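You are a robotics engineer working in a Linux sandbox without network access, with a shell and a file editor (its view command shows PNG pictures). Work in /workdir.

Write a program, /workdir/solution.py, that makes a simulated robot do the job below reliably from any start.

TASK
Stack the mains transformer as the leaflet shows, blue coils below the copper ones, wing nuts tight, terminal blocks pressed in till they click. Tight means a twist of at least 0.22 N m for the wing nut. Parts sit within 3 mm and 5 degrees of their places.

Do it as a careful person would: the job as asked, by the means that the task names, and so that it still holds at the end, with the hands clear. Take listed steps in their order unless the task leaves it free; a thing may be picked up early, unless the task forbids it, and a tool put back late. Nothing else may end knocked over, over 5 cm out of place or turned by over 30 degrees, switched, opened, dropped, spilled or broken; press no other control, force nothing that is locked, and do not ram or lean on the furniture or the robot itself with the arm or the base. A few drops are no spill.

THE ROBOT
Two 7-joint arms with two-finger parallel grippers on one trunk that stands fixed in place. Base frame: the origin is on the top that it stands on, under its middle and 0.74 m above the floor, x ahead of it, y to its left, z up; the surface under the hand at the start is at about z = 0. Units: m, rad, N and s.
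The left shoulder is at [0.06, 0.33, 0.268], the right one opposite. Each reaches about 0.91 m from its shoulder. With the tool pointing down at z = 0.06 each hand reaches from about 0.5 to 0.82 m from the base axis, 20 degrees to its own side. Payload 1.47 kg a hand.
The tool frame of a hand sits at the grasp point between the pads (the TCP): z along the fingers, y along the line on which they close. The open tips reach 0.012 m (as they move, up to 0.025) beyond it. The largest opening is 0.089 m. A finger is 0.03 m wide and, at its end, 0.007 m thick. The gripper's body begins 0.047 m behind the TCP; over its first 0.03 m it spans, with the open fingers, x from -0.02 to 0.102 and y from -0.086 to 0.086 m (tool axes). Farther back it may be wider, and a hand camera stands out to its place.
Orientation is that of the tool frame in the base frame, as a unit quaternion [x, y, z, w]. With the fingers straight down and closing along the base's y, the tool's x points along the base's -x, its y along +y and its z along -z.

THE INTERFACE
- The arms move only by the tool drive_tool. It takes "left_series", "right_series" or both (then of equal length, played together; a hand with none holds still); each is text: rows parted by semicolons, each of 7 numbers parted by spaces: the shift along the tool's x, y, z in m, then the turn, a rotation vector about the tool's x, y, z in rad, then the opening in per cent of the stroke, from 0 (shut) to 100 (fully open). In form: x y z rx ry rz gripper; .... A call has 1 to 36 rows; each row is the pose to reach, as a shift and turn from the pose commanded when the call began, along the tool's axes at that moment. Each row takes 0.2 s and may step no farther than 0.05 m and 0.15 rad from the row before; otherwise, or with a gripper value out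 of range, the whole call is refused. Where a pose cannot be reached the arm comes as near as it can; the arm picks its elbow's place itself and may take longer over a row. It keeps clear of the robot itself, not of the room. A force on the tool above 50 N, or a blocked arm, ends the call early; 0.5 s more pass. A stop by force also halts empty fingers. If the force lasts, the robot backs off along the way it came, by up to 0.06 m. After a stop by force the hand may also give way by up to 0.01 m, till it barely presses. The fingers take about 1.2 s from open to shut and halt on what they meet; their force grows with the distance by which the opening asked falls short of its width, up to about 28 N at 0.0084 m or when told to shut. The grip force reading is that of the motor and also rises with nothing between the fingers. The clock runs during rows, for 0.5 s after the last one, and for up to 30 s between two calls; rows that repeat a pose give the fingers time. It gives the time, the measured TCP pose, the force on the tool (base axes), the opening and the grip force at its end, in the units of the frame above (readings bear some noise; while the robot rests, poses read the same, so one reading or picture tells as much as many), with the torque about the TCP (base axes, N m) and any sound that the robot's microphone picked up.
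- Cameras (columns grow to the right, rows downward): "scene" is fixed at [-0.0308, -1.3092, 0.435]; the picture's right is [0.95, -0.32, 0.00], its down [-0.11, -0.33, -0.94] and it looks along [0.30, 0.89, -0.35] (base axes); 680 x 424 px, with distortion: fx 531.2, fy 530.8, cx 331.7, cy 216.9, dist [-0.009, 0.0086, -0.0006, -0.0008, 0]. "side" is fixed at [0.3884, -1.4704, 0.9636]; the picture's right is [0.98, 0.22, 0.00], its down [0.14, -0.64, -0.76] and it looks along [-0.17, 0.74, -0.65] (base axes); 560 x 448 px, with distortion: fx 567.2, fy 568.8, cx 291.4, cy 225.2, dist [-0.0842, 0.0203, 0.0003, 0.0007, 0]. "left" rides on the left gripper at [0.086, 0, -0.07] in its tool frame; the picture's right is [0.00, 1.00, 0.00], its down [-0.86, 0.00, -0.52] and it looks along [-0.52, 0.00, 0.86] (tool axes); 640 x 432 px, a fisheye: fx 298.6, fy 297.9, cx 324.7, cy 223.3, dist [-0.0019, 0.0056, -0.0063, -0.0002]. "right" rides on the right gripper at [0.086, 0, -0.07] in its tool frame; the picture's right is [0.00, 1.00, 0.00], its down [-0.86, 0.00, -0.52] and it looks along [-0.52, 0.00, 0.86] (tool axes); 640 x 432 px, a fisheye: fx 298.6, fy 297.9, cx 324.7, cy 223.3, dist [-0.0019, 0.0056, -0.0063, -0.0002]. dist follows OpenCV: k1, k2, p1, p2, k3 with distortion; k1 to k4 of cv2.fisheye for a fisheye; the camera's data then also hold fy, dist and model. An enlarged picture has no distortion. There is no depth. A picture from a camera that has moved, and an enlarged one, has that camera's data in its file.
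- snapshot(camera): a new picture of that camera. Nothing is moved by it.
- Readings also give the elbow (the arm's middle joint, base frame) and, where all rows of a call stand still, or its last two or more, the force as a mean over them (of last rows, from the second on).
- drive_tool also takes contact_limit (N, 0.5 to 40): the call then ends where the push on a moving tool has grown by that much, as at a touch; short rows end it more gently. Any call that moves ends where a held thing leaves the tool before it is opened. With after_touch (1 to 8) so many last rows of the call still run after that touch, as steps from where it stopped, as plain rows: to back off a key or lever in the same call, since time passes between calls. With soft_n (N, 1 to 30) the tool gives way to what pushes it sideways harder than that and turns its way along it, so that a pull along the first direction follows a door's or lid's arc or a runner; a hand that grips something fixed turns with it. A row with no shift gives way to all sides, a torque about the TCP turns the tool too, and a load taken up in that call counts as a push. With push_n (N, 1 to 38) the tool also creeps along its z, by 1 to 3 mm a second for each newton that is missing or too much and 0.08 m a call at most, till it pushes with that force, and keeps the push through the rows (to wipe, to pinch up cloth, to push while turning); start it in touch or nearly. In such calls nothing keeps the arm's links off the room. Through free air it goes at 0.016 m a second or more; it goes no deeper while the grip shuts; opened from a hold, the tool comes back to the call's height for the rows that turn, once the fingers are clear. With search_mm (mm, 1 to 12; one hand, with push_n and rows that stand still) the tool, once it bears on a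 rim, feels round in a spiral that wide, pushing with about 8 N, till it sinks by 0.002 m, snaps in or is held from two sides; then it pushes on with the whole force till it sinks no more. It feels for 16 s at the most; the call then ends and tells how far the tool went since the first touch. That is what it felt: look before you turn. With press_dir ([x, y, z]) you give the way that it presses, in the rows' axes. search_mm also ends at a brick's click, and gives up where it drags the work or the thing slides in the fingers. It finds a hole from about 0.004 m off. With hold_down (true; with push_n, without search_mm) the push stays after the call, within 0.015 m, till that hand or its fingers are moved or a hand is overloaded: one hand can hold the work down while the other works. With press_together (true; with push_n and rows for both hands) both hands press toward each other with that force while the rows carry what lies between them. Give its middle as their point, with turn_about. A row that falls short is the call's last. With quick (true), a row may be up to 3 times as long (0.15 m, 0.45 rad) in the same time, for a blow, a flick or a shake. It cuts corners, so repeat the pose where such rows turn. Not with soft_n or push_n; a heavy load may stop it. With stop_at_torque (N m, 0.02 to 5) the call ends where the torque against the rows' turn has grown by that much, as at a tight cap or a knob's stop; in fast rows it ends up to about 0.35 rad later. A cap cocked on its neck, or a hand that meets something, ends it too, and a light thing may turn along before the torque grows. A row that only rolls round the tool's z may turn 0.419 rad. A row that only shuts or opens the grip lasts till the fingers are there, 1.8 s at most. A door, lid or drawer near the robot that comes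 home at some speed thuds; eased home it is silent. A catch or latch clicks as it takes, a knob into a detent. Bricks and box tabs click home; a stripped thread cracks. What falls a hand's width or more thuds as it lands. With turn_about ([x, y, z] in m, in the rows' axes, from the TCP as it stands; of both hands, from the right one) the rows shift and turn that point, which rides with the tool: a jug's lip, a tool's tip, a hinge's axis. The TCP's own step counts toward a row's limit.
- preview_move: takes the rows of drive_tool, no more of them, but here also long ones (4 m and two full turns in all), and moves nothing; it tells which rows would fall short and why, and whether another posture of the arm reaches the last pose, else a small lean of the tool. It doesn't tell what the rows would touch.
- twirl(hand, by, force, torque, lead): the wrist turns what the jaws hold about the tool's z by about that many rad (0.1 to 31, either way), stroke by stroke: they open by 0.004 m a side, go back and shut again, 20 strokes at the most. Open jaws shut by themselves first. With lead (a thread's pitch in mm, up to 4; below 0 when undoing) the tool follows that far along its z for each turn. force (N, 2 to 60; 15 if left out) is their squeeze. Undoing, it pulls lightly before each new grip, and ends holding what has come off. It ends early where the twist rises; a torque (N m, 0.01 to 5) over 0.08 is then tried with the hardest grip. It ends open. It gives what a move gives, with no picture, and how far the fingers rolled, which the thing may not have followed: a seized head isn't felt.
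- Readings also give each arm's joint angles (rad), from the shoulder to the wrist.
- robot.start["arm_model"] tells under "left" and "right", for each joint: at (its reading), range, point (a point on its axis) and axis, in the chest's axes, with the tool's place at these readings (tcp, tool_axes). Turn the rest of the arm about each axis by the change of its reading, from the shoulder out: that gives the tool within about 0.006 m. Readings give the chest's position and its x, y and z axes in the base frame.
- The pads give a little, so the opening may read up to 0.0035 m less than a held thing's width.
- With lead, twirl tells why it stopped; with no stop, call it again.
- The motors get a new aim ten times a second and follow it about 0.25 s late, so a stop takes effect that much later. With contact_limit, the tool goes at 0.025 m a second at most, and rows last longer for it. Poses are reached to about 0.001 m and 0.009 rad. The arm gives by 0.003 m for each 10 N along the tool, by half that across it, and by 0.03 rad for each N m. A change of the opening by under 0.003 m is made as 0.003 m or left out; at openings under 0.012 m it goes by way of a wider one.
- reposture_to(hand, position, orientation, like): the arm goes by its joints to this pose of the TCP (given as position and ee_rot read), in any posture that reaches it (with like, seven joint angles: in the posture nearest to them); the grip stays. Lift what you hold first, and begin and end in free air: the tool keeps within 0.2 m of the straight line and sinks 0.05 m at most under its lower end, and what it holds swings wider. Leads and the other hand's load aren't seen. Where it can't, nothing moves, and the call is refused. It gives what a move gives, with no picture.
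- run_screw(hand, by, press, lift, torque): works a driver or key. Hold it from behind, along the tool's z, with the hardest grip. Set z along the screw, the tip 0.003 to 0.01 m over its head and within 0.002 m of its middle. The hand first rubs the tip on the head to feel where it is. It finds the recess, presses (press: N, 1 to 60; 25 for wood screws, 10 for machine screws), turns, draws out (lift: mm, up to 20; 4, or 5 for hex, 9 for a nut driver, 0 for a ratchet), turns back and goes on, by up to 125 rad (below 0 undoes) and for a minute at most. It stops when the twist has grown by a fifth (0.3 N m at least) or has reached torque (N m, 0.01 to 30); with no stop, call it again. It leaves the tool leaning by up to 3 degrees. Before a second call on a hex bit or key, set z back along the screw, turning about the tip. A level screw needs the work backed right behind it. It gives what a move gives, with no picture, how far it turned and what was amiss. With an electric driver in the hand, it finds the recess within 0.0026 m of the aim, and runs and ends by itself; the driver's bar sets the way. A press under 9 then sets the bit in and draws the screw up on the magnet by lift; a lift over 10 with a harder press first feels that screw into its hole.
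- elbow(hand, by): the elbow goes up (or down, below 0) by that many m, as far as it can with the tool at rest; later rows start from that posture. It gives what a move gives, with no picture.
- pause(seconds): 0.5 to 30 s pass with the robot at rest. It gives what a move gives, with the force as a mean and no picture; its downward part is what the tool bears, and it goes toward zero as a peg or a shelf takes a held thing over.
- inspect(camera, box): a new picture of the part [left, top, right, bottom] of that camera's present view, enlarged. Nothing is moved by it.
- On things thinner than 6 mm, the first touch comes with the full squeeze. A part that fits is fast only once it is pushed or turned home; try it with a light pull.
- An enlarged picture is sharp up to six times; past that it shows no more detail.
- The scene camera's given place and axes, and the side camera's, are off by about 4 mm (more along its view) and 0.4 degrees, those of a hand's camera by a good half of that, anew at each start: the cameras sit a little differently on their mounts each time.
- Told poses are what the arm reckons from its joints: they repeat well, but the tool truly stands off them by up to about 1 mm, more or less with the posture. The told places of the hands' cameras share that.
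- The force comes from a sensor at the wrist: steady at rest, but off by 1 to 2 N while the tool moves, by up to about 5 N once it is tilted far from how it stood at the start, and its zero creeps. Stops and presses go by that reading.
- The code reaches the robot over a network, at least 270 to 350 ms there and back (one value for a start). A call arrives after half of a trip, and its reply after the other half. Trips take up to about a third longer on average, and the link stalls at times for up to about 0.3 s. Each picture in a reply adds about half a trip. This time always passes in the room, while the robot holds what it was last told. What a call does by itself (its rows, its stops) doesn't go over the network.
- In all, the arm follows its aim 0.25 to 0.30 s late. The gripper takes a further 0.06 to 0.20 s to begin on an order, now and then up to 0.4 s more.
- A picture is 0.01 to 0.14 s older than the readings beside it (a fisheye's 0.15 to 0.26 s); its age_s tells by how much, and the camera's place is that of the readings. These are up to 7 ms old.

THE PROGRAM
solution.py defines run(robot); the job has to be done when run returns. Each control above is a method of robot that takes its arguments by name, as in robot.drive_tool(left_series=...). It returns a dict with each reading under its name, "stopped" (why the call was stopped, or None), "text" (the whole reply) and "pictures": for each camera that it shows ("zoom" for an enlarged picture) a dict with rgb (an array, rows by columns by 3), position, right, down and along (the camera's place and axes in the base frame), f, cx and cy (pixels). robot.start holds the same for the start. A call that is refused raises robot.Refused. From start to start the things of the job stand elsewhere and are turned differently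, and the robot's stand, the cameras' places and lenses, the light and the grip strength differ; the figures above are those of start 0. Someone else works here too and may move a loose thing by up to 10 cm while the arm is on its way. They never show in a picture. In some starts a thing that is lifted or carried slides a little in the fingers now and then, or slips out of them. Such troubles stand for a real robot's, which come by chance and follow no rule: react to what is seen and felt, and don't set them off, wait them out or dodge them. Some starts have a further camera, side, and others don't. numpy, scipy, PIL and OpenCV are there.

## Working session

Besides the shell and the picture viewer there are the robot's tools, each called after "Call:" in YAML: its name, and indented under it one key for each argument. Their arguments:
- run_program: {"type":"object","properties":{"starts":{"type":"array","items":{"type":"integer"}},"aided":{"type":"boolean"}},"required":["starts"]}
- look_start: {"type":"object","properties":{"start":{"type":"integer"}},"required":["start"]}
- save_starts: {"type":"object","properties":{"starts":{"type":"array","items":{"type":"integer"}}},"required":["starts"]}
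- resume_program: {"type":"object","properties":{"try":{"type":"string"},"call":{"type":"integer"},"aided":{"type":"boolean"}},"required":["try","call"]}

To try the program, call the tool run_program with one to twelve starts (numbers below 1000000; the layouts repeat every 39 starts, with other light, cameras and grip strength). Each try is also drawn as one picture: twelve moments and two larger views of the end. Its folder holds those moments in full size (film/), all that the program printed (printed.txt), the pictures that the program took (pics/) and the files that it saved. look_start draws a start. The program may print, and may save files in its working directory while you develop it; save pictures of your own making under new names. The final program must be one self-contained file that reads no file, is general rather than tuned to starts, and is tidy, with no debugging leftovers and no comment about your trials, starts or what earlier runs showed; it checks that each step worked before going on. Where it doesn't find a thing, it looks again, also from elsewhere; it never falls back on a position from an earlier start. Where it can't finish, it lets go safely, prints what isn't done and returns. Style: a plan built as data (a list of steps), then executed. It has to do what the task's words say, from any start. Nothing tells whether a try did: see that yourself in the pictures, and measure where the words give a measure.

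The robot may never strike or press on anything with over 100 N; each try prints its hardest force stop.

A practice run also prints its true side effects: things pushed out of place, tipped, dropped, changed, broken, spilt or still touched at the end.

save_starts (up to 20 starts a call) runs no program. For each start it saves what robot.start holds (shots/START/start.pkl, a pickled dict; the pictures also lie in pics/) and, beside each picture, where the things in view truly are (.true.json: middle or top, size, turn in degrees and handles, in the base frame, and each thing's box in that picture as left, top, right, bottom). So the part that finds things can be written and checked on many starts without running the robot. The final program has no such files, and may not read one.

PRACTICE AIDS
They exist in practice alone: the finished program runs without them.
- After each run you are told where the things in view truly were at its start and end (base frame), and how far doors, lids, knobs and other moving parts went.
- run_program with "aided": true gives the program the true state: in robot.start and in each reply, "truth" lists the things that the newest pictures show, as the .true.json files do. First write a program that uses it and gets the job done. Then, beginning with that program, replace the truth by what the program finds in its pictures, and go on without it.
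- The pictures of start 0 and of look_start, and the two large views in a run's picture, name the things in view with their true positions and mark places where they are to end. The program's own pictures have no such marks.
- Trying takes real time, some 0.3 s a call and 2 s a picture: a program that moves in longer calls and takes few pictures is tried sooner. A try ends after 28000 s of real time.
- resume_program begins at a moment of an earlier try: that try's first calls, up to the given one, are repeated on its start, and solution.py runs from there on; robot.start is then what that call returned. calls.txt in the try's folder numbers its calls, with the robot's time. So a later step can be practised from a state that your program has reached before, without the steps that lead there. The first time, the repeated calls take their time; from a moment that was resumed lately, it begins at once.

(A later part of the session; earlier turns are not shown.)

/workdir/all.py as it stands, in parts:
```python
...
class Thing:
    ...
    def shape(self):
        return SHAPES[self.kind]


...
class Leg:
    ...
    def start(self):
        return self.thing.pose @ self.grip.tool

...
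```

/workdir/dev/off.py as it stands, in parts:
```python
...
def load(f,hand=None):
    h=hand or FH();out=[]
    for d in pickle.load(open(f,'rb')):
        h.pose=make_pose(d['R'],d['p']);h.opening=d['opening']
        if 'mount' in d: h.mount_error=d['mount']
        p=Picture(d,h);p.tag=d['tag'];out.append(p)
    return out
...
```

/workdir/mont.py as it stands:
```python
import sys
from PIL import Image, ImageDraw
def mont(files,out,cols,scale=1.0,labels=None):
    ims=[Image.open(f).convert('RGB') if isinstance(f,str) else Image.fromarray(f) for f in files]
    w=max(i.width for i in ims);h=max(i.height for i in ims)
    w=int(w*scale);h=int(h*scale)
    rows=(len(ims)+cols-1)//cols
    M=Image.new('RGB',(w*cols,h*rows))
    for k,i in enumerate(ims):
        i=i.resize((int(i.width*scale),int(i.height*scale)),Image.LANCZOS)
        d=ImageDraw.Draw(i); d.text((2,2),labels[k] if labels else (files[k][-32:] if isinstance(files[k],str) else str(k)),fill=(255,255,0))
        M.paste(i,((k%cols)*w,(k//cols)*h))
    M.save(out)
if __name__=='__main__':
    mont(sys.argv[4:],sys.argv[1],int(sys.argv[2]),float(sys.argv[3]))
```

View /workdir/pics/m1.png

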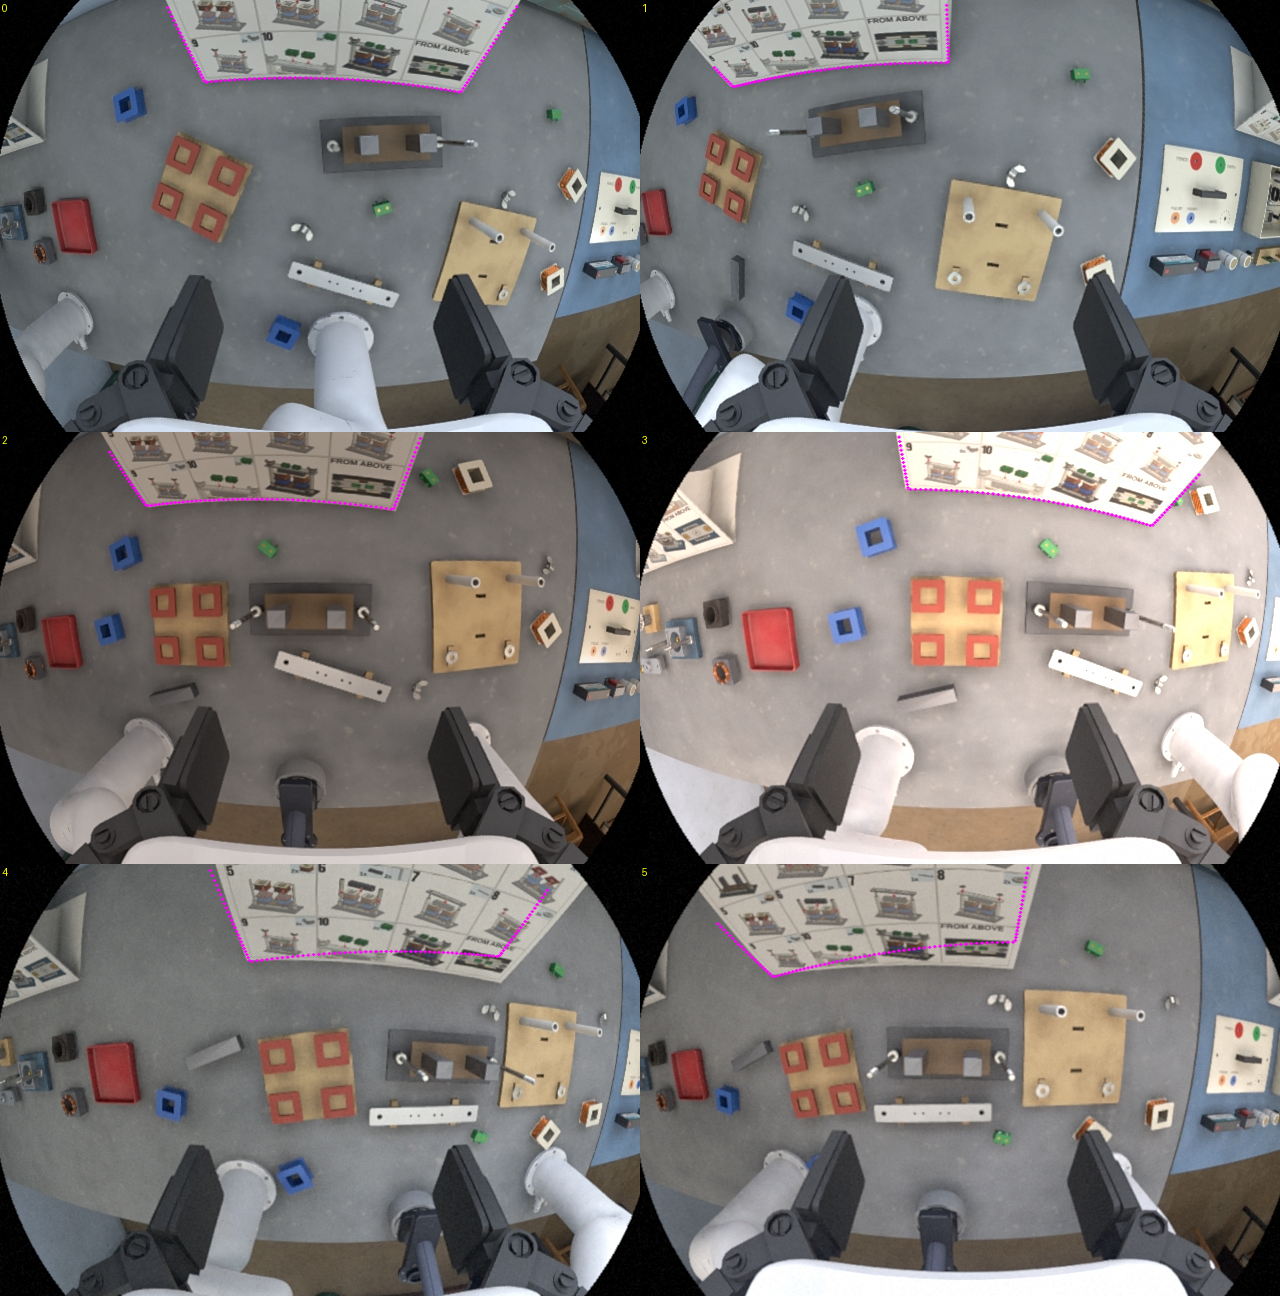

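```bash
cd /workdir; ls shots | tr '\n' ' '; cat > dev/t37.py <<'E'
from off import *
ims=[]
for s in sorted(int(x) for x in __import__('os').listdir('/workdir/shots'))[:20]:
    st=pickle.load(open(f'/workdir/shots/{s}/start.pkl','rb'))
    xs=np.arange(.9,-.15,-.003);ys=np.arange(.6,-1.0,-.004)
    P=np.dstack([*np.meshgrid(xs,ys,indexing='ij'),np.zeros((len(xs),len(ys)))])
    d=st['pictures'].get('side') or st['pictures']['scene']
    R=np.stack([d['right'],d['down'],d['along']],1);L=(P-d['position'])@R
    u,_=cv2.projectPoints(L.reshape(-1,3),np.zeros(3),np.zeros(3),np.array([[d['f'],0,d['cx']],[0,d.get('fy',d['f']),d['cy']],[0,0,1]]),np.array(d.get('dist',[0]*5),float))
    im=cv2.remap(d['rgb'],u.reshape(*P.shape[:2],2).astype(np.float32),None,cv2.INTER_LINEAR)
    for x in(.8,.7,0): im[int((.9-x)/.003),::4]=(255,0,255)
    ims.append(im)
mont(ims,'/workdir/pics/m1.png',5,.8)
E
python3 dev/t37.py
```

```text
0 1 10 11 12 13 14 15 16 17 18 19 2 3 4 5 6 7 8 9 
```

View /workdir/pics/m1.png

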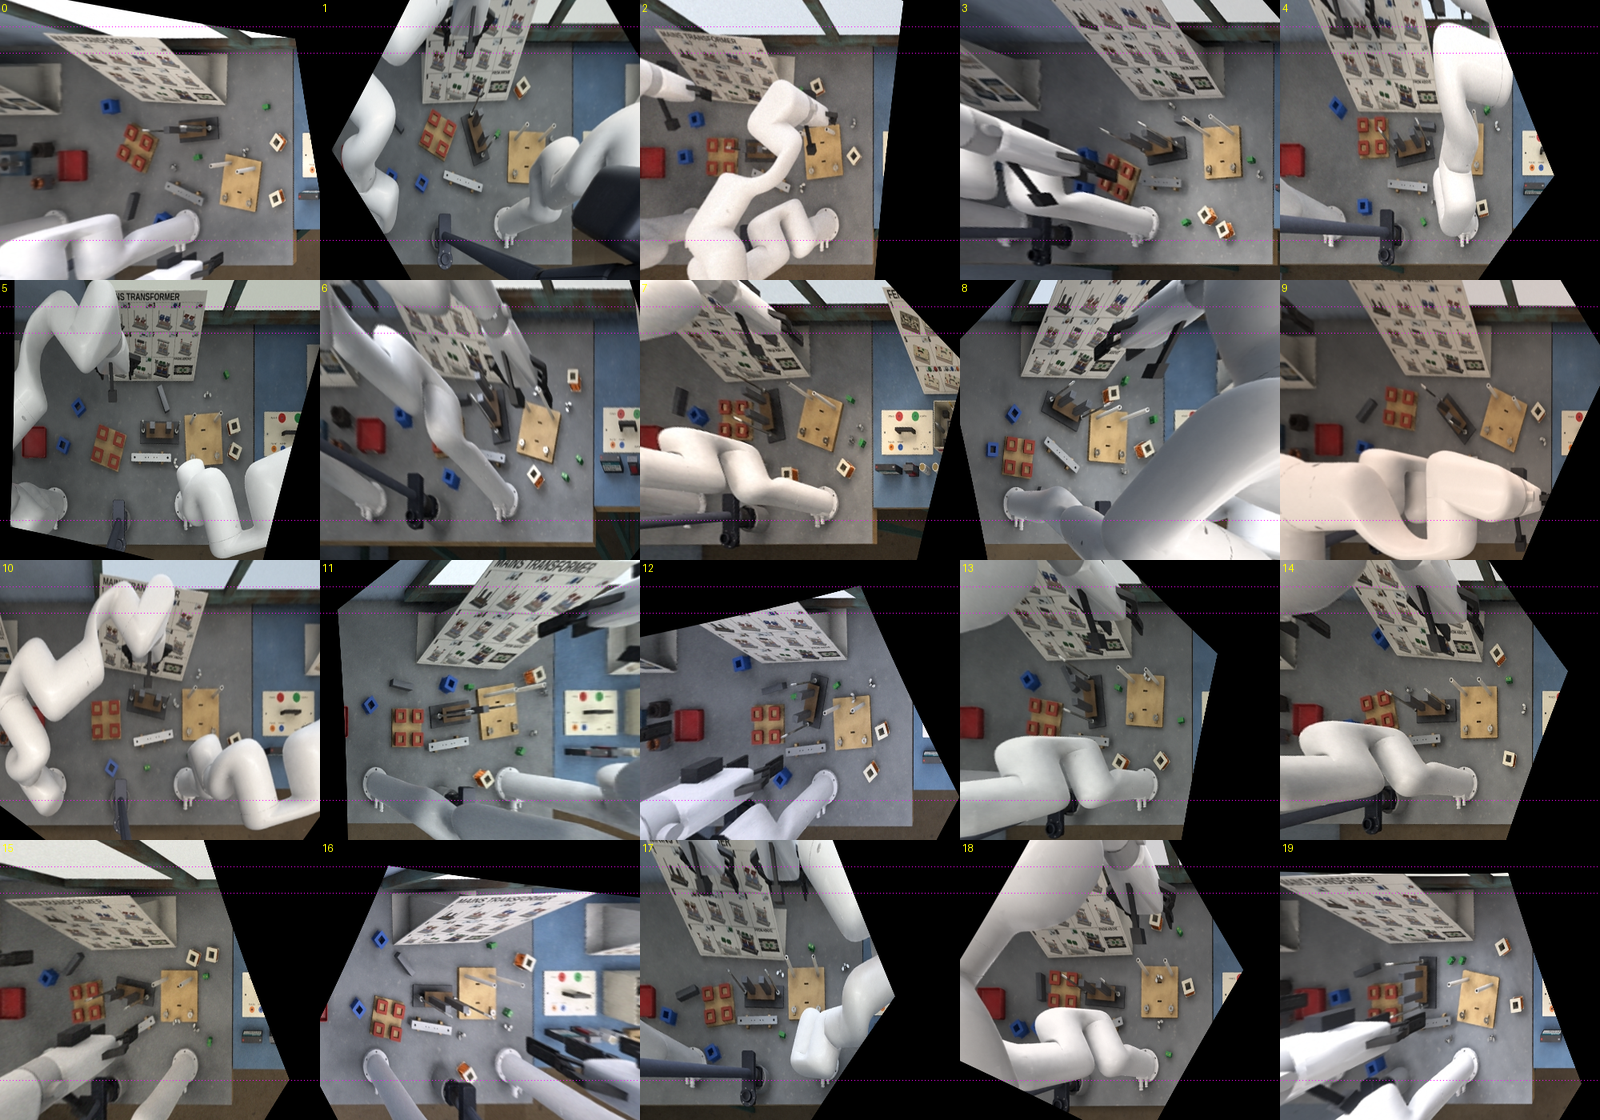

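```bash
cat /sys/fs/cgroup/memory.events /sys/fs/cgroup/memory.peak /sys/fs/cgroup/memory.max 2>&1 | head; dmesg 2>&1 | tail -3; free -m; nproc; cd /workdir; tail -5 runs/037_start2/printed.txt; tail -3 runs/037_start2/calls.txt | cut -c1-200; tail -3 runs/037_start2/log.txt | cut -c1-200; df -h /workdir | tail -1; du -sh runs
```

```text
cat: /sys/fs/cgroup/memory.events: No such file or directory
cat: /sys/fs/cgroup/memory.peak: No such file or directory
cat: /sys/fs/cgroup/memory.max: No such file or directory
bash: line 263: dmesg: command not found
               total        used        free      shared  buff/cache   available
Mem:            3984         363        3399          13         466        3621
Swap:              0           0           0
2
the blue coil slipped from the fingers; looking for it
the spacer slipped from the fingers; looking for it
the copper coil slipped from the fingers; looking for it
the copper coil slipped from the fingers; looking for it
the nut slipped from the fingers; looking for it
626 1515.0 s preview_move
627 1518.9 s drive_tool
628 1519.3 s inspect
[624 1514 1358s]    . drive l 19  (283.8 -138.8 419.7 h-97 l0) op 0.0 g20 F [0.5, -0.7, 0.2] Tz 0.0 Q0.7,0.3,0.6,1.2,-0.1,1.7,-0.5 e54  
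[627 1519 1361s]    . drive l 15  (255.2 -111.5 314.9 h-171 l-8) op 0.0 g19 F [0.3, -1.0, 0.4] Tz 0.02 Q0.5,-0.0,0.7,1.8,-0.1,1.3,-1.7 e56  
[628 1519 1361s] SEARCH#99 nut [ 343.09 -212.62   80.  ] 4 views
/dev/vda        252G  5.3G   76G   7% /
3.8G	runs
```

```bash
cd /workdir && wc -l src/*.py && cat src/a_geometry.py src/b_shapes.py
```

```text
   131 src/a_geometry.py
   323 src/b_shapes.py
   444 src/c_vision.py
   289 src/d_arm.py
   171 src/e_bench.py
   286 src/f_planner.py
   508 src/g_worker.py
    48 src/h_plan.py
  2200 total
"""Stacks the mains transformer as its leaflet shows.

The hand cameras survey the bench and every thing is found by fitting a wire model to the
pictures. PLAN lists the leaflet's steps. Each part is looked at again just before it is taken,
measured in the fingers above its seat, lowered under force control and checked in its place.
A part that lies on its side, or that no hand can take straight to its seat, is first set down
on a free spot. Lengths are in metres; part drawings are written in millimetres.
"""
import contextlib
import functools
import itertools
import math
from dataclasses import dataclass, field, replace

import cv2
import numpy as np
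from scipy import fft
from scipy.spatial.transform import Rotation

MM = 0.001
X, Y, Z = 0, 1, 2
QUARTER = math.pi / 2
UP = np.array([0.0, 0.0, 1.0])


class Trouble(Exception):
    """A step did not work out."""


class Replan(Trouble):
    """The part is not where the plan had it; nothing has gone wrong yet."""


class Lost(Trouble):
    """The part has left the fingers, or is not where it was."""


class OutOfReach(Trouble):
    """An arm did not get to a pose."""


class Blocked(Trouble):
    """An arm met something on its way."""


class GiveUp(Trouble):
    """There is nothing left to try."""


# ---------------------------------------------------------------- poses (4 x 4 matrices)

def shift(x=0.0, y=0.0, z=0.0):
    pose = np.eye(4)
    pose[:3, 3] = x, y, z
    return pose


def turn(axis, angle):
    pose = np.eye(4)
    i, j = (axis + 1) % 3, (axis + 2) % 3
    pose[i, i] = pose[j, j] = math.cos(angle)
    pose[j, i] = math.sin(angle)
    pose[i, j] = -pose[j, i]
    return pose


def make_pose(rotation, position):
    pose = shift(*position)
    pose[:3, :3] = rotation
    return pose


def inverse(pose):
    return make_pose(pose[:3, :3].T, -pose[:3, :3].T @ pose[:3, 3])


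def to_world(pose, points):
    return points @ pose[:3, :3].T + pose[:3, 3]


def to_local(pose, points):
    return (points - pose[:3, 3]) @ pose[:3, :3]


def from_twist(twist):
    return make_pose(Rotation.from_rotvec(twist[3:]).as_matrix(), twist[:3])


def to_twist(pose):
    return np.concatenate([pose[:3, 3], Rotation.from_matrix(pose[:3, :3]).as_rotvec()])


def raised(poses, height, way=UP):
    poses = np.array(poses)
    poses[..., :3, 3] += height * way
    return poses


def way_up(tools):
    """The steepest direction in which the pads can slide off what lies between them."""
    closing = tools[..., :3, Y]
    return unit(UP - closing * closing[..., Z:])


def tipped_up(pose, up):
    """The pose, turned the shortest way so that its own direction up points upward."""
    tip = Rotation.align_vectors([UP], [pose[:3, :3] @ up])[0].as_matrix()
    return make_pose(tip @ pose[:3, :3], pose[:3, 3])


def angle_between(a, b):
    return math.acos(np.clip((np.sum(a[:3, :3] * b[:3, :3]) - 1) / 2, -1, 1))


def gap_between(a, b):
    return float(np.hypot(*(a[:2, 3] - b[:2, 3])))


def unit(vectors):
    return vectors / np.maximum(np.linalg.norm(vectors, axis=-1, keepdims=True), 1e-12)


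def wrapped(angle):
    return (angle + math.pi) % (2 * math.pi) - math.pi


def tool_pose(position, heading, lean=0.0):
    """Fingers down with the camera toward heading; a lean above 0 raises the camera's side."""
    return shift(*position) @ turn(Z, heading) @ turn(X, math.pi) @ turn(Y, lean)


# ---------------------------------------------------------------- drawings of the things

def line(start, end, pitch):
    """Edge samples (point, direction) that keep off the corners."""
    start, end = np.array(start, float), np.array(end, float)
    length = np.linalg.norm(end - start)
    inset = min(0.2, 3.5 / length)
    steps = np.linspace(inset, 1 - inset, max(2, round(length / pitch)))[:, None]
    return np.hstack([(start + steps * (end - start)) * MM, 0 * steps + (end - start) / length])


def chain(corners, pitch):
    return np.vstack([line(a, b, pitch) for a, b in zip(corners, corners[1:])])


def oblong(x, y, z, length, width, pitch):
    signs = ((1, 1), (-1, 1), (-1, -1), (1, -1), (1, 1))
    return chain([(x + i * length / 2, y + j * width / 2, z) for i, j in signs], pitch)


def uprights(x, low, high, length, width, pitch):
    corners = [(x + i * length / 2, j * width / 2) for i in (1, -1) for j in (1, -1)]
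    return np.vstack([line((*corner, low), (*corner, high), pitch) for corner in corners])


def cuboid(length, width, height, pitch):
    return np.vstack([oblong(0, 0, height / 2, length, width, pitch),
                      oblong(0, 0, -height / 2, length, width, pitch),
                      uprights(0, -height / 2, height / 2, length, width, pitch)])


def circle(x, y, z, radius, count, axis=Z):
    angles = np.linspace(0, 2 * math.pi, count, endpoint=False)
    spokes = np.roll(np.stack([0 * angles, np.cos(angles), np.sin(angles)], 1), axis, 1)
    return np.hstack([((x, y, z) + radius * spokes) * MM, np.cross(np.eye(3)[axis], spokes)])


def box(x, y, z, length, width, height):
    """A solid: middle, half sizes, and whether it is a cylinder about z."""
    return (*(MM * np.array([x, y, z, length / 2, width / 2, height / 2])), 0)


def drum(x, y, z, diameter, height):
    return (*box(x, y, z, diameter, diameter, height)[:6], 1)


def square_ring(height):
    return ([box(s * 18.82, 0, 0, 12.35, 50, height) for s in (1, -1)]
            + [box(0, s * 18.82, 0, 50, 12.35, height) for s in (1, -1)])


def symmetries(count, flips=False, axis=Z):
    turns = [turn(axis, 2 * math.pi * k / count) for k in range(count)]
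    return turns + ([t @ turn((axis + 1) % 3, math.pi) for t in turns] if flips else [])


@dataclass
class Rest:
    """A way in which a thing lies on a level top, and the face that it then shows from above."""
    pose: np.ndarray
    level: float
    period: float
    face: list
    stands: bool


def rest(height, level, period, face, tip=np.eye(4), stands=True):
    return Rest(raised(tip, height * MM), level * MM, period, np.array(face, float) * MM, stands)


@dataclass
class Shape:
    solids: list
    edges: list = field(default_factory=list)
    colour: str = "grey"
    rests: list = field(default_factory=list)
    rods: list = field(default_factory=list)        # cylinders about z: x, y, low, high, radius
    alike: list = field(default_factory=list)       # turns after which it is the same
    similar: list = field(default_factory=list)     # turns after which it is easily taken for the same
    marks: list = field(default_factory=list)       # points that tell its sides apart, and whether they are plain
    spins: bool = False                             # whether it fits its seat at any heading
    grips: list = field(default_factory=list)       # closing axis, width, points for the pads to cover
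    dip: float = 0.0                                # how far the tips may reach below its underside
    least_cover: float = 0.12                       # the least share of those points that holds it
    holder: str = ""                                # what it lies on when it is laid out
    crisp: float = 0.85                             # how much of its outline shows in a good picture

    def __post_init__(self):
        self.solids = np.array(self.solids)
        self.edges = np.vstack([np.zeros((0, 6)), *self.edges])
        corners = abs(self.solids[:, :3]) + self.solids[:, 3:6]
        self.half_sizes, self.radius = corners.max(0), float(np.linalg.norm(corners, axis=1).max())

    def outline(self, eye):
        """The edge samples, with the sides of the cylinders as seen from eye."""
        samples = [self.edges]
        for x, y, low, high, radius in self.rods:
            away = np.array([x, y]) - eye[:2] / MM
            sine = min(radius / max(np.linalg.norm(away), 1e-6), 0.9)
            ahead = unit(away)
            across = np.array([-ahead[1], ahead[0]]) * math.sqrt(1 - sine * sine)
            for side in (across, -across):
                foot = (x, y) + radius * (side - sine * ahead)
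                samples.append(line((*foot, low), (*foot, high), max(1.2, (high - low) / 14)))
        return np.vstack(samples)


def grip(axis, width, spread, height=0.0):
    """A pair of faces to pinch; the pads should cover the box of half sizes spread at that height."""
    patch = np.array(list(itertools.product(np.linspace(-1, 1, 5), repeat=3))) * spread + (0, 0, height)
    return np.array(axis, float), width * MM, np.unique(patch, axis=0) * MM


def round_grips(width, length, height):
    axis, width, patch = grip((1, 0, 0), width, (0, width / 8, length / 2), height)
    return [(to_world(same, axis), width, to_world(same, patch)) for same in symmetries(24)[:12]]


def square_grips(height):
    return [grip((1, 0, 0), 50, (0, 12, height / 2)), grip((0, 1, 0), 50, (12, 0, height / 2))]


def wing_tips(roll):
    """A pinch on a nut's wing tips, with the closing axis at an angle to the wings."""
    tips = np.array(list(itertools.product((19, -19), (-1.5, 0, 1.5), (3.5, 5, 6.5)))) * MM
    return turn(Z, roll)[:3, X], 38.8 * MM * math.cos(roll) + 2.6 * MM * abs(math.sin(roll)), tips


def spots(*pairs):
    """The given points of a face with their mirror images."""
    return [(i * x, j * y) for x, y in pairs for i in (1, -1) for j in (1, -1)]


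PLATE_TOP, LEG_TOP, COLLAR_TOP, STUD_TOP, BAR_TOP = 34.0, 103.0, 33.0, 150.0, 135.0
LEG, STUD, SOCKET = 38.0, 81.0, 21.0
BOARD_TOP = 10 * MM
ON_SIDE, ON_END, UPSIDE_DOWN = turn(X, QUARTER), turn(Y, QUARTER), turn(X, math.pi)
RING_FACE = spots((19, 19), (19, 6), (6, 19))
WING = [(8.0, -7.65), (16.9, -2.85), (18.95, 5.0), (16.0, 10.3), (11.2, 8.55), (7.7, 2.2)]
WING_DOWN = math.radians(18.3)      # a nut on its side rolls this far, onto a wing
LEAFLET_SLOPE = turn(Y, -math.radians(62))


def coil(colour):
    edges = [oblong(0, 0, z, side, side, 3) for z in (14, -14) for side in (50, 25.3)]
    edges += [oblong(0, 0, z, 50, 50, 6) for z in (12, -12)]
    rests = [rest(14, 28, QUARTER, RING_FACE), rest(25, 50, math.pi, [], ON_SIDE, stands=False)]
    return Shape(square_ring(28), edges, colour, rests, alike=symmetries(4, True), grips=square_grips(20))


SHAPES = {
    "core": Shape(
        [box(0, 0, 3.5, 194, 84, 7), box(0, 0, 20, 124, 30, 26), box(0, 0, 33, 132, 54, 2)]
        + [solid for s in (1, -1) for solid in (box(s * LEG, 0, 68.5, 24, 24, 69), drum(s * STUD, 0, 20, 18, 26),
                                               drum(s * STUD, 0, 91.5, 8, 117))],
        [oblong(0, 0, 6.7, 194, 84, 7), oblong(0, 0, PLATE_TOP, 131.6, 53.6, 4)]
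        + [edge for s in (1, -1) for edge in (oblong(s * LEG, 0, LEG_TOP, 23.4, 23.4, 2.5),
                                              uprights(s * LEG, 36, 101, 23.7, 23.7, 8),
                                              oblong(s * LEG, 0, PLATE_TOP, 24, 24, 5),
                                              circle(s * STUD, 0, 32.6, 8.7, 14),
                                              circle(s * STUD, 0, STUD_TOP, 3, 16))],
        "brown", [rest(0, PLATE_TOP, math.pi, spots((5, 5), (5, 20), (16, 12), (30, 21), (58, 21)))],
        rods=[(s * STUD, 0, low, high, 3.9) for s in (1, -1) for low, high in ((40, 128), (130, 149))],
        alike=symmetries(2)),
    "leaflet": Shape([box(152, 0, -50, 304, 420, 100)], [oblong(152, 0, 0, 304, 420, 8)],
                     rests=[rest(1, 0, 2 * math.pi, [], LEAFLET_SLOPE)]),
    "board": Shape(
        [box(0, 0, 5, 180, 190, 10)]
        + [solid for s in (1, -1) for solid in (box(s * 60, -65, 14, 17, 41, 8), drum(s * 60, 65, 20, 8, 20))],
        [oblong(0, 0, 10, 180, 190, 7)] + [oblong(0, s * 35, 10, 20, 6, 2) for s in (1, -1)],
        "wood", [rest(0, 10, math.pi, spots((20, 10), (70, 10), (20, 80), (80, 85)))], alike=symmetries(1)),
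    "pedestal": Shape([box(0, 0, 4, 70, 70, 8), box(0, 0, 8.5, 38, 38, 17)]),
    "blocks": Shape([box(s * 55, 0, 6, 12, 48, 12) for s in (1, -1)]),
    "robot": Shape([drum(60, s * 330, 150, 130, 300) for s in (1, -1)]
                   + [box(-10, 0, 58, 190, 70, 116)] + [drum(30 - z / 4, 0, z, 52, 60) for z in range(140, 700, 60)]),
    "parked arm": Shape([drum(0, 0, 400, 230, 520)]),
    "room": Shape([box(300, 0, -50, 3000, 3000, 100), box(1300, 0, 500, 1000, 3000, 1000)]
                  + [box(x, s * 1080, z / 2, length, 1000, z) for s in (1, -1)
                     for x, length, z in ((300, 1000, 70), (720, 400, 280))]),
    "spacer": Shape(
        square_ring(6), [oblong(0, 0, z, side, side, 3) for z in (3, -3) for side in (50, 25.3)],
        "red", [rest(3, 6, QUARTER, RING_FACE)], alike=symmetries(4, True), grips=square_grips(6),
        dip=1.5 * MM, holder="pedestal"),
    "blue coil": coil("blue"),
    "copper coil": coil("copper"),
    "yoke": Shape(
        [box(0, 0, 0, 100, 24, 24)], [cuboid(99.7, 23.7, 23.7, 3)],
        "grey", [rest(12, 24, math.pi, spots((10, 6), (25, 6), (42, 6))), rest(50, 100, QUARTER, [], ON_END, False)],
        alike=symmetries(4, True, X),
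        grips=[grip((0, 1, 0), 24, (12, 0, 7)), grip((0, 0, 1), 24, (12, 7, 0))]),
    "bar": Shape(
        [box(0, 0, 0, 194, 30, 8)],
        [oblong(0, 0, z, 194, 30, 4) for z in (4, -4)]
        + [circle(s * x, 0, z, radius, count) for s in (1, -1) for z in (4, -4)
           for x, radius, count in ((STUD, 4.5, 20), (SOCKET - 7, 2.05, 10), (SOCKET + 7, 2.05, 10))],
        "grey", [rest(4, 8, math.pi, spots((5, 8), (45, 8), (70, 8)))], alike=symmetries(2, True),
        grips=[grip((0, 1, 0), 30, (12, 0, 4))], dip=2 * MM, holder="blocks"),
    "sleeve": Shape(
        [drum(0, 0, 0, 15, 93)], [circle(0, 0, s * z, radius, 20) for s in (1, -1) for radius, z in ((7, 47), (4.65, 46.3))],
        "grey", [rest(47, 94, 0, spots((4.3, 4.3))), rest(7.5, 7.5, math.pi, spots((2, 12), (2, 36)), ON_SIDE, False)],
        rods=[(0, 0, -46.5, 46.5, 7.4)], alike=symmetries(24, True), crisp=0.75,
        grips=round_grips(15, 14, 39) + round_grips(15, 14, -39)),
    "washer": Shape(
        [drum(0, 0, 0, 24, 3)], [circle(0, 0, z, radius, count) for z in (1.5, -1.5)
                                 for radius, count in ((11.6, 32), (4.6, 20))],
        "grey", [rest(1.5, 3, 0, spots((6, 6)))], alike=symmetries(24, True),
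        grips=round_grips(24, 3, 0), dip=3 * MM),
    "nut": Shape(
        [drum(0, 0, -4.85, 16, 11.3)] + [solid for s in (1, -1) for solid in (
            box(s * 12.3, 0, -0.3, 8.6, 3.2, 5), box(s * 14.3, 0, 4.5, 7.6, 3.2, 8))],
        [chain([(s * x, y, z) for x, z in WING], 1.4) for s in (1, -1) for y in (1.5, -1.5)]
        + [circle(0, 0, z, radius, round(2.8 * radius))
           for z, radius in ((-10.5, 7.7), (-10.5, 5.3), (-9.85, 8.05), (0.8, 7.4), (0.8, 4.3))],
        "grey", [rest(8, 9.6, 2 * math.pi, [(s * 14, -y) for s in (1, -1) for y in (0, 5)], ON_SIDE @ turn(Z, roll))
                 for roll in (0, WING_DOWN, -WING_DOWN)]
        + [rest(10.5, 11.3, math.pi, spots((4, 4))), rest(10.3, 20.8, math.pi, [], UPSIDE_DOWN, False)],
        rods=[(0, 0, -9.85, 0.3, 8.05)], alike=symmetries(2), spins=True, dip=5 * MM, least_cover=0.2, crisp=0.7,
        similar=[turn(Z, count * WING_DOWN) for count in (1, -1, 2, -2)],
        grips=[wing_tips(roll) for roll in (0, WING_DOWN, -WING_DOWN)]),
    "terminal": Shape(
        [box(0, 0, 0, 28, 18, 16)] + [drum(s * 7, 0, -11.5, 3.8, 7) for s in (1, -1)],
        [cuboid(27.7, 17.8, 16.1, 1.8)] + [circle(s * 7, 0, 9.2, 3.05, 12) for s in (1, -1)]
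        + [circle(s * 7, 9.15, -0.5, 2.15, 12, Y) for s in (1, -1)],
        "green", [rest(9, 18, 2 * math.pi, spots((2, 5), (11, 5)), ON_SIDE),
                  rest(9, 18, 0, [], inverse(ON_SIDE)), rest(8, 16, 0, [], stands=False),
                  rest(9, 17, 0, [], UPSIDE_DOWN, False),
                  *(rest(14, 28, 0, [], tip, False) for tip in (ON_END, inverse(ON_END)))],
        rods=[(s * 7, 0, -14, -8, 1.9) for s in (1, -1)], alike=symmetries(1), similar=symmetries(4, True, X)[1:],
        marks=[(s * x, y, z, plain) for s in (1, -1) for x, y, z, plain in (
            (7, 0, 9.3, False), (7, 9.2, -0.5, False), (7, -9.2, -0.5, True), (9.4, 0, -8.2, True))],
        grips=[grip((1, 0, 0), 28, (0, 7, 5), 1.5), grip((0, 1, 0), 18, (12, 0, 4), 1.5)], dip=2.5 * MM, crisp=0.75),
}


@dataclass(eq=False)
class Thing:
    kind: str
    pose: np.ndarray
    score: float = 0.0      # how well the pictures bore it out

    @property
    def shape(self):
        return SHAPES[self.kind]


def undersides(shape, standing=False):
    """The shape's resting poses, one for each side that it can lie on."""
    poses = [lying.pose @ same for lying in shape.rests if lying.stands or not standing for same in shape.alike]
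    return list({tuple(np.round(pose[2], 4) + 0.0): pose for pose in poses[::-1]}.values())


def underside_of(shape, pose):
    return max(undersides(shape), key=lambda side: side[2, :3] @ pose[2, :3])


def floor_of(shape, pose):
    """The height of what the thing rests on."""
    return pose[2, 3] - underside_of(shape, pose)[2, 3]


def lowest_of(shape, pose):
    return to_world(pose, shape.outline(np.ones(3))[:, :3])[:, Z].min()


def slant_of(shape, pose):
    """How far the thing is tipped out of its nearest rest."""
    return math.acos(min(underside_of(shape, pose)[2, :3] @ pose[2, :3], 1))


def levelled(shape, pose, floor):
    """The nearest pose in which the thing rests on the floor."""
    side = underside_of(shape, pose)
    return raised(tipped_up(pose, side[2, :3]), floor + side[2, 3] - pose[2, 3])


def similar_poses(shape, pose):
    """The pose, and the rests on the same floor that it could be mistaken for or could roll into."""
    others = [pose @ other for other in shape.similar]
    return [pose] + [levelled(shape, other, floor_of(shape, pose)) for other in others if slant_of(shape, other) < 0.05]


def distance_to(solids, points):
    """Signed distance of points to the nearest of the solids, all in the solids' frame."""
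    offset = abs(points[..., None, :] - solids[:, :3])
    over = offset - solids[:, 3:6]
    is_round = solids[:, 6] > 0
    over[..., 0] = np.where(is_round, np.hypot(offset[..., 0], offset[..., 1]) - solids[:, 3], over[..., 0])
    over[..., 1] = np.where(is_round, -1.0, over[..., 1])
    return (np.linalg.norm(np.maximum(over, 0), axis=-1) + np.minimum(over.max(-1), 0)).min(-1)


def hidden_by(solids, eye, points, skin):
    """Whether the sight line from eye to each point passes a solid thinned by skin."""
    origin = eye - solids[:, :3]
    ray = (points - eye)[:, None, :] + 1e-12
    half = np.maximum(solids[:, 3:6] - skin, 1e-5)
    one, other = (-half - origin) / ray, (half - origin) / ray
    enter, leave = np.minimum(one, other).max(-1), np.maximum(one, other).min(-1)
    a = (ray[..., :2] ** 2).sum(-1)
    b = (ray[..., :2] * origin[:, :2]).sum(-1)
    root = b * b - a * ((origin[:, :2] ** 2).sum(-1) - half[:, 0] ** 2)
    chord = np.sqrt(np.maximum(root, 0))
    is_round = solids[:, 6] > 0
    enter = np.where(is_round, np.maximum(enter, (-b - chord) / a), enter)
    leave = np.where(is_round, np.minimum(leave, (-b + chord) / a), leave)
    return (np.maximum(enter, 0) < np.minimum(leave, 1)).any(1)


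def tip_reach(opening):
    """How far the finger tips stand beyond the TCP; the linkage swings them out as they close."""
    return math.sqrt(0.055 ** 2 - (opening / 2 - 0.0089) ** 2) - 0.0297


def hand_solids(opening):
    """Fingers and body in the tool frame, as far as they hide things from the hand's camera."""
    y, z = opening / 2 / MM, tip_reach(opening) / MM + 4
    solids, link = [box(0, 0, -95, 42, 108, 110)], max(y - 8, min(y, 8))
    for s in (1, -1):
        solids += [box(0, s * (y + 3.5), z - 23.5, 32, 7, 47), box(0, s * (y + 7), z - 36, 22, 14, 38),
                   box(0, s * (link + 22), z - 70, 30, 44, 56)]
    return np.array(solids)
```

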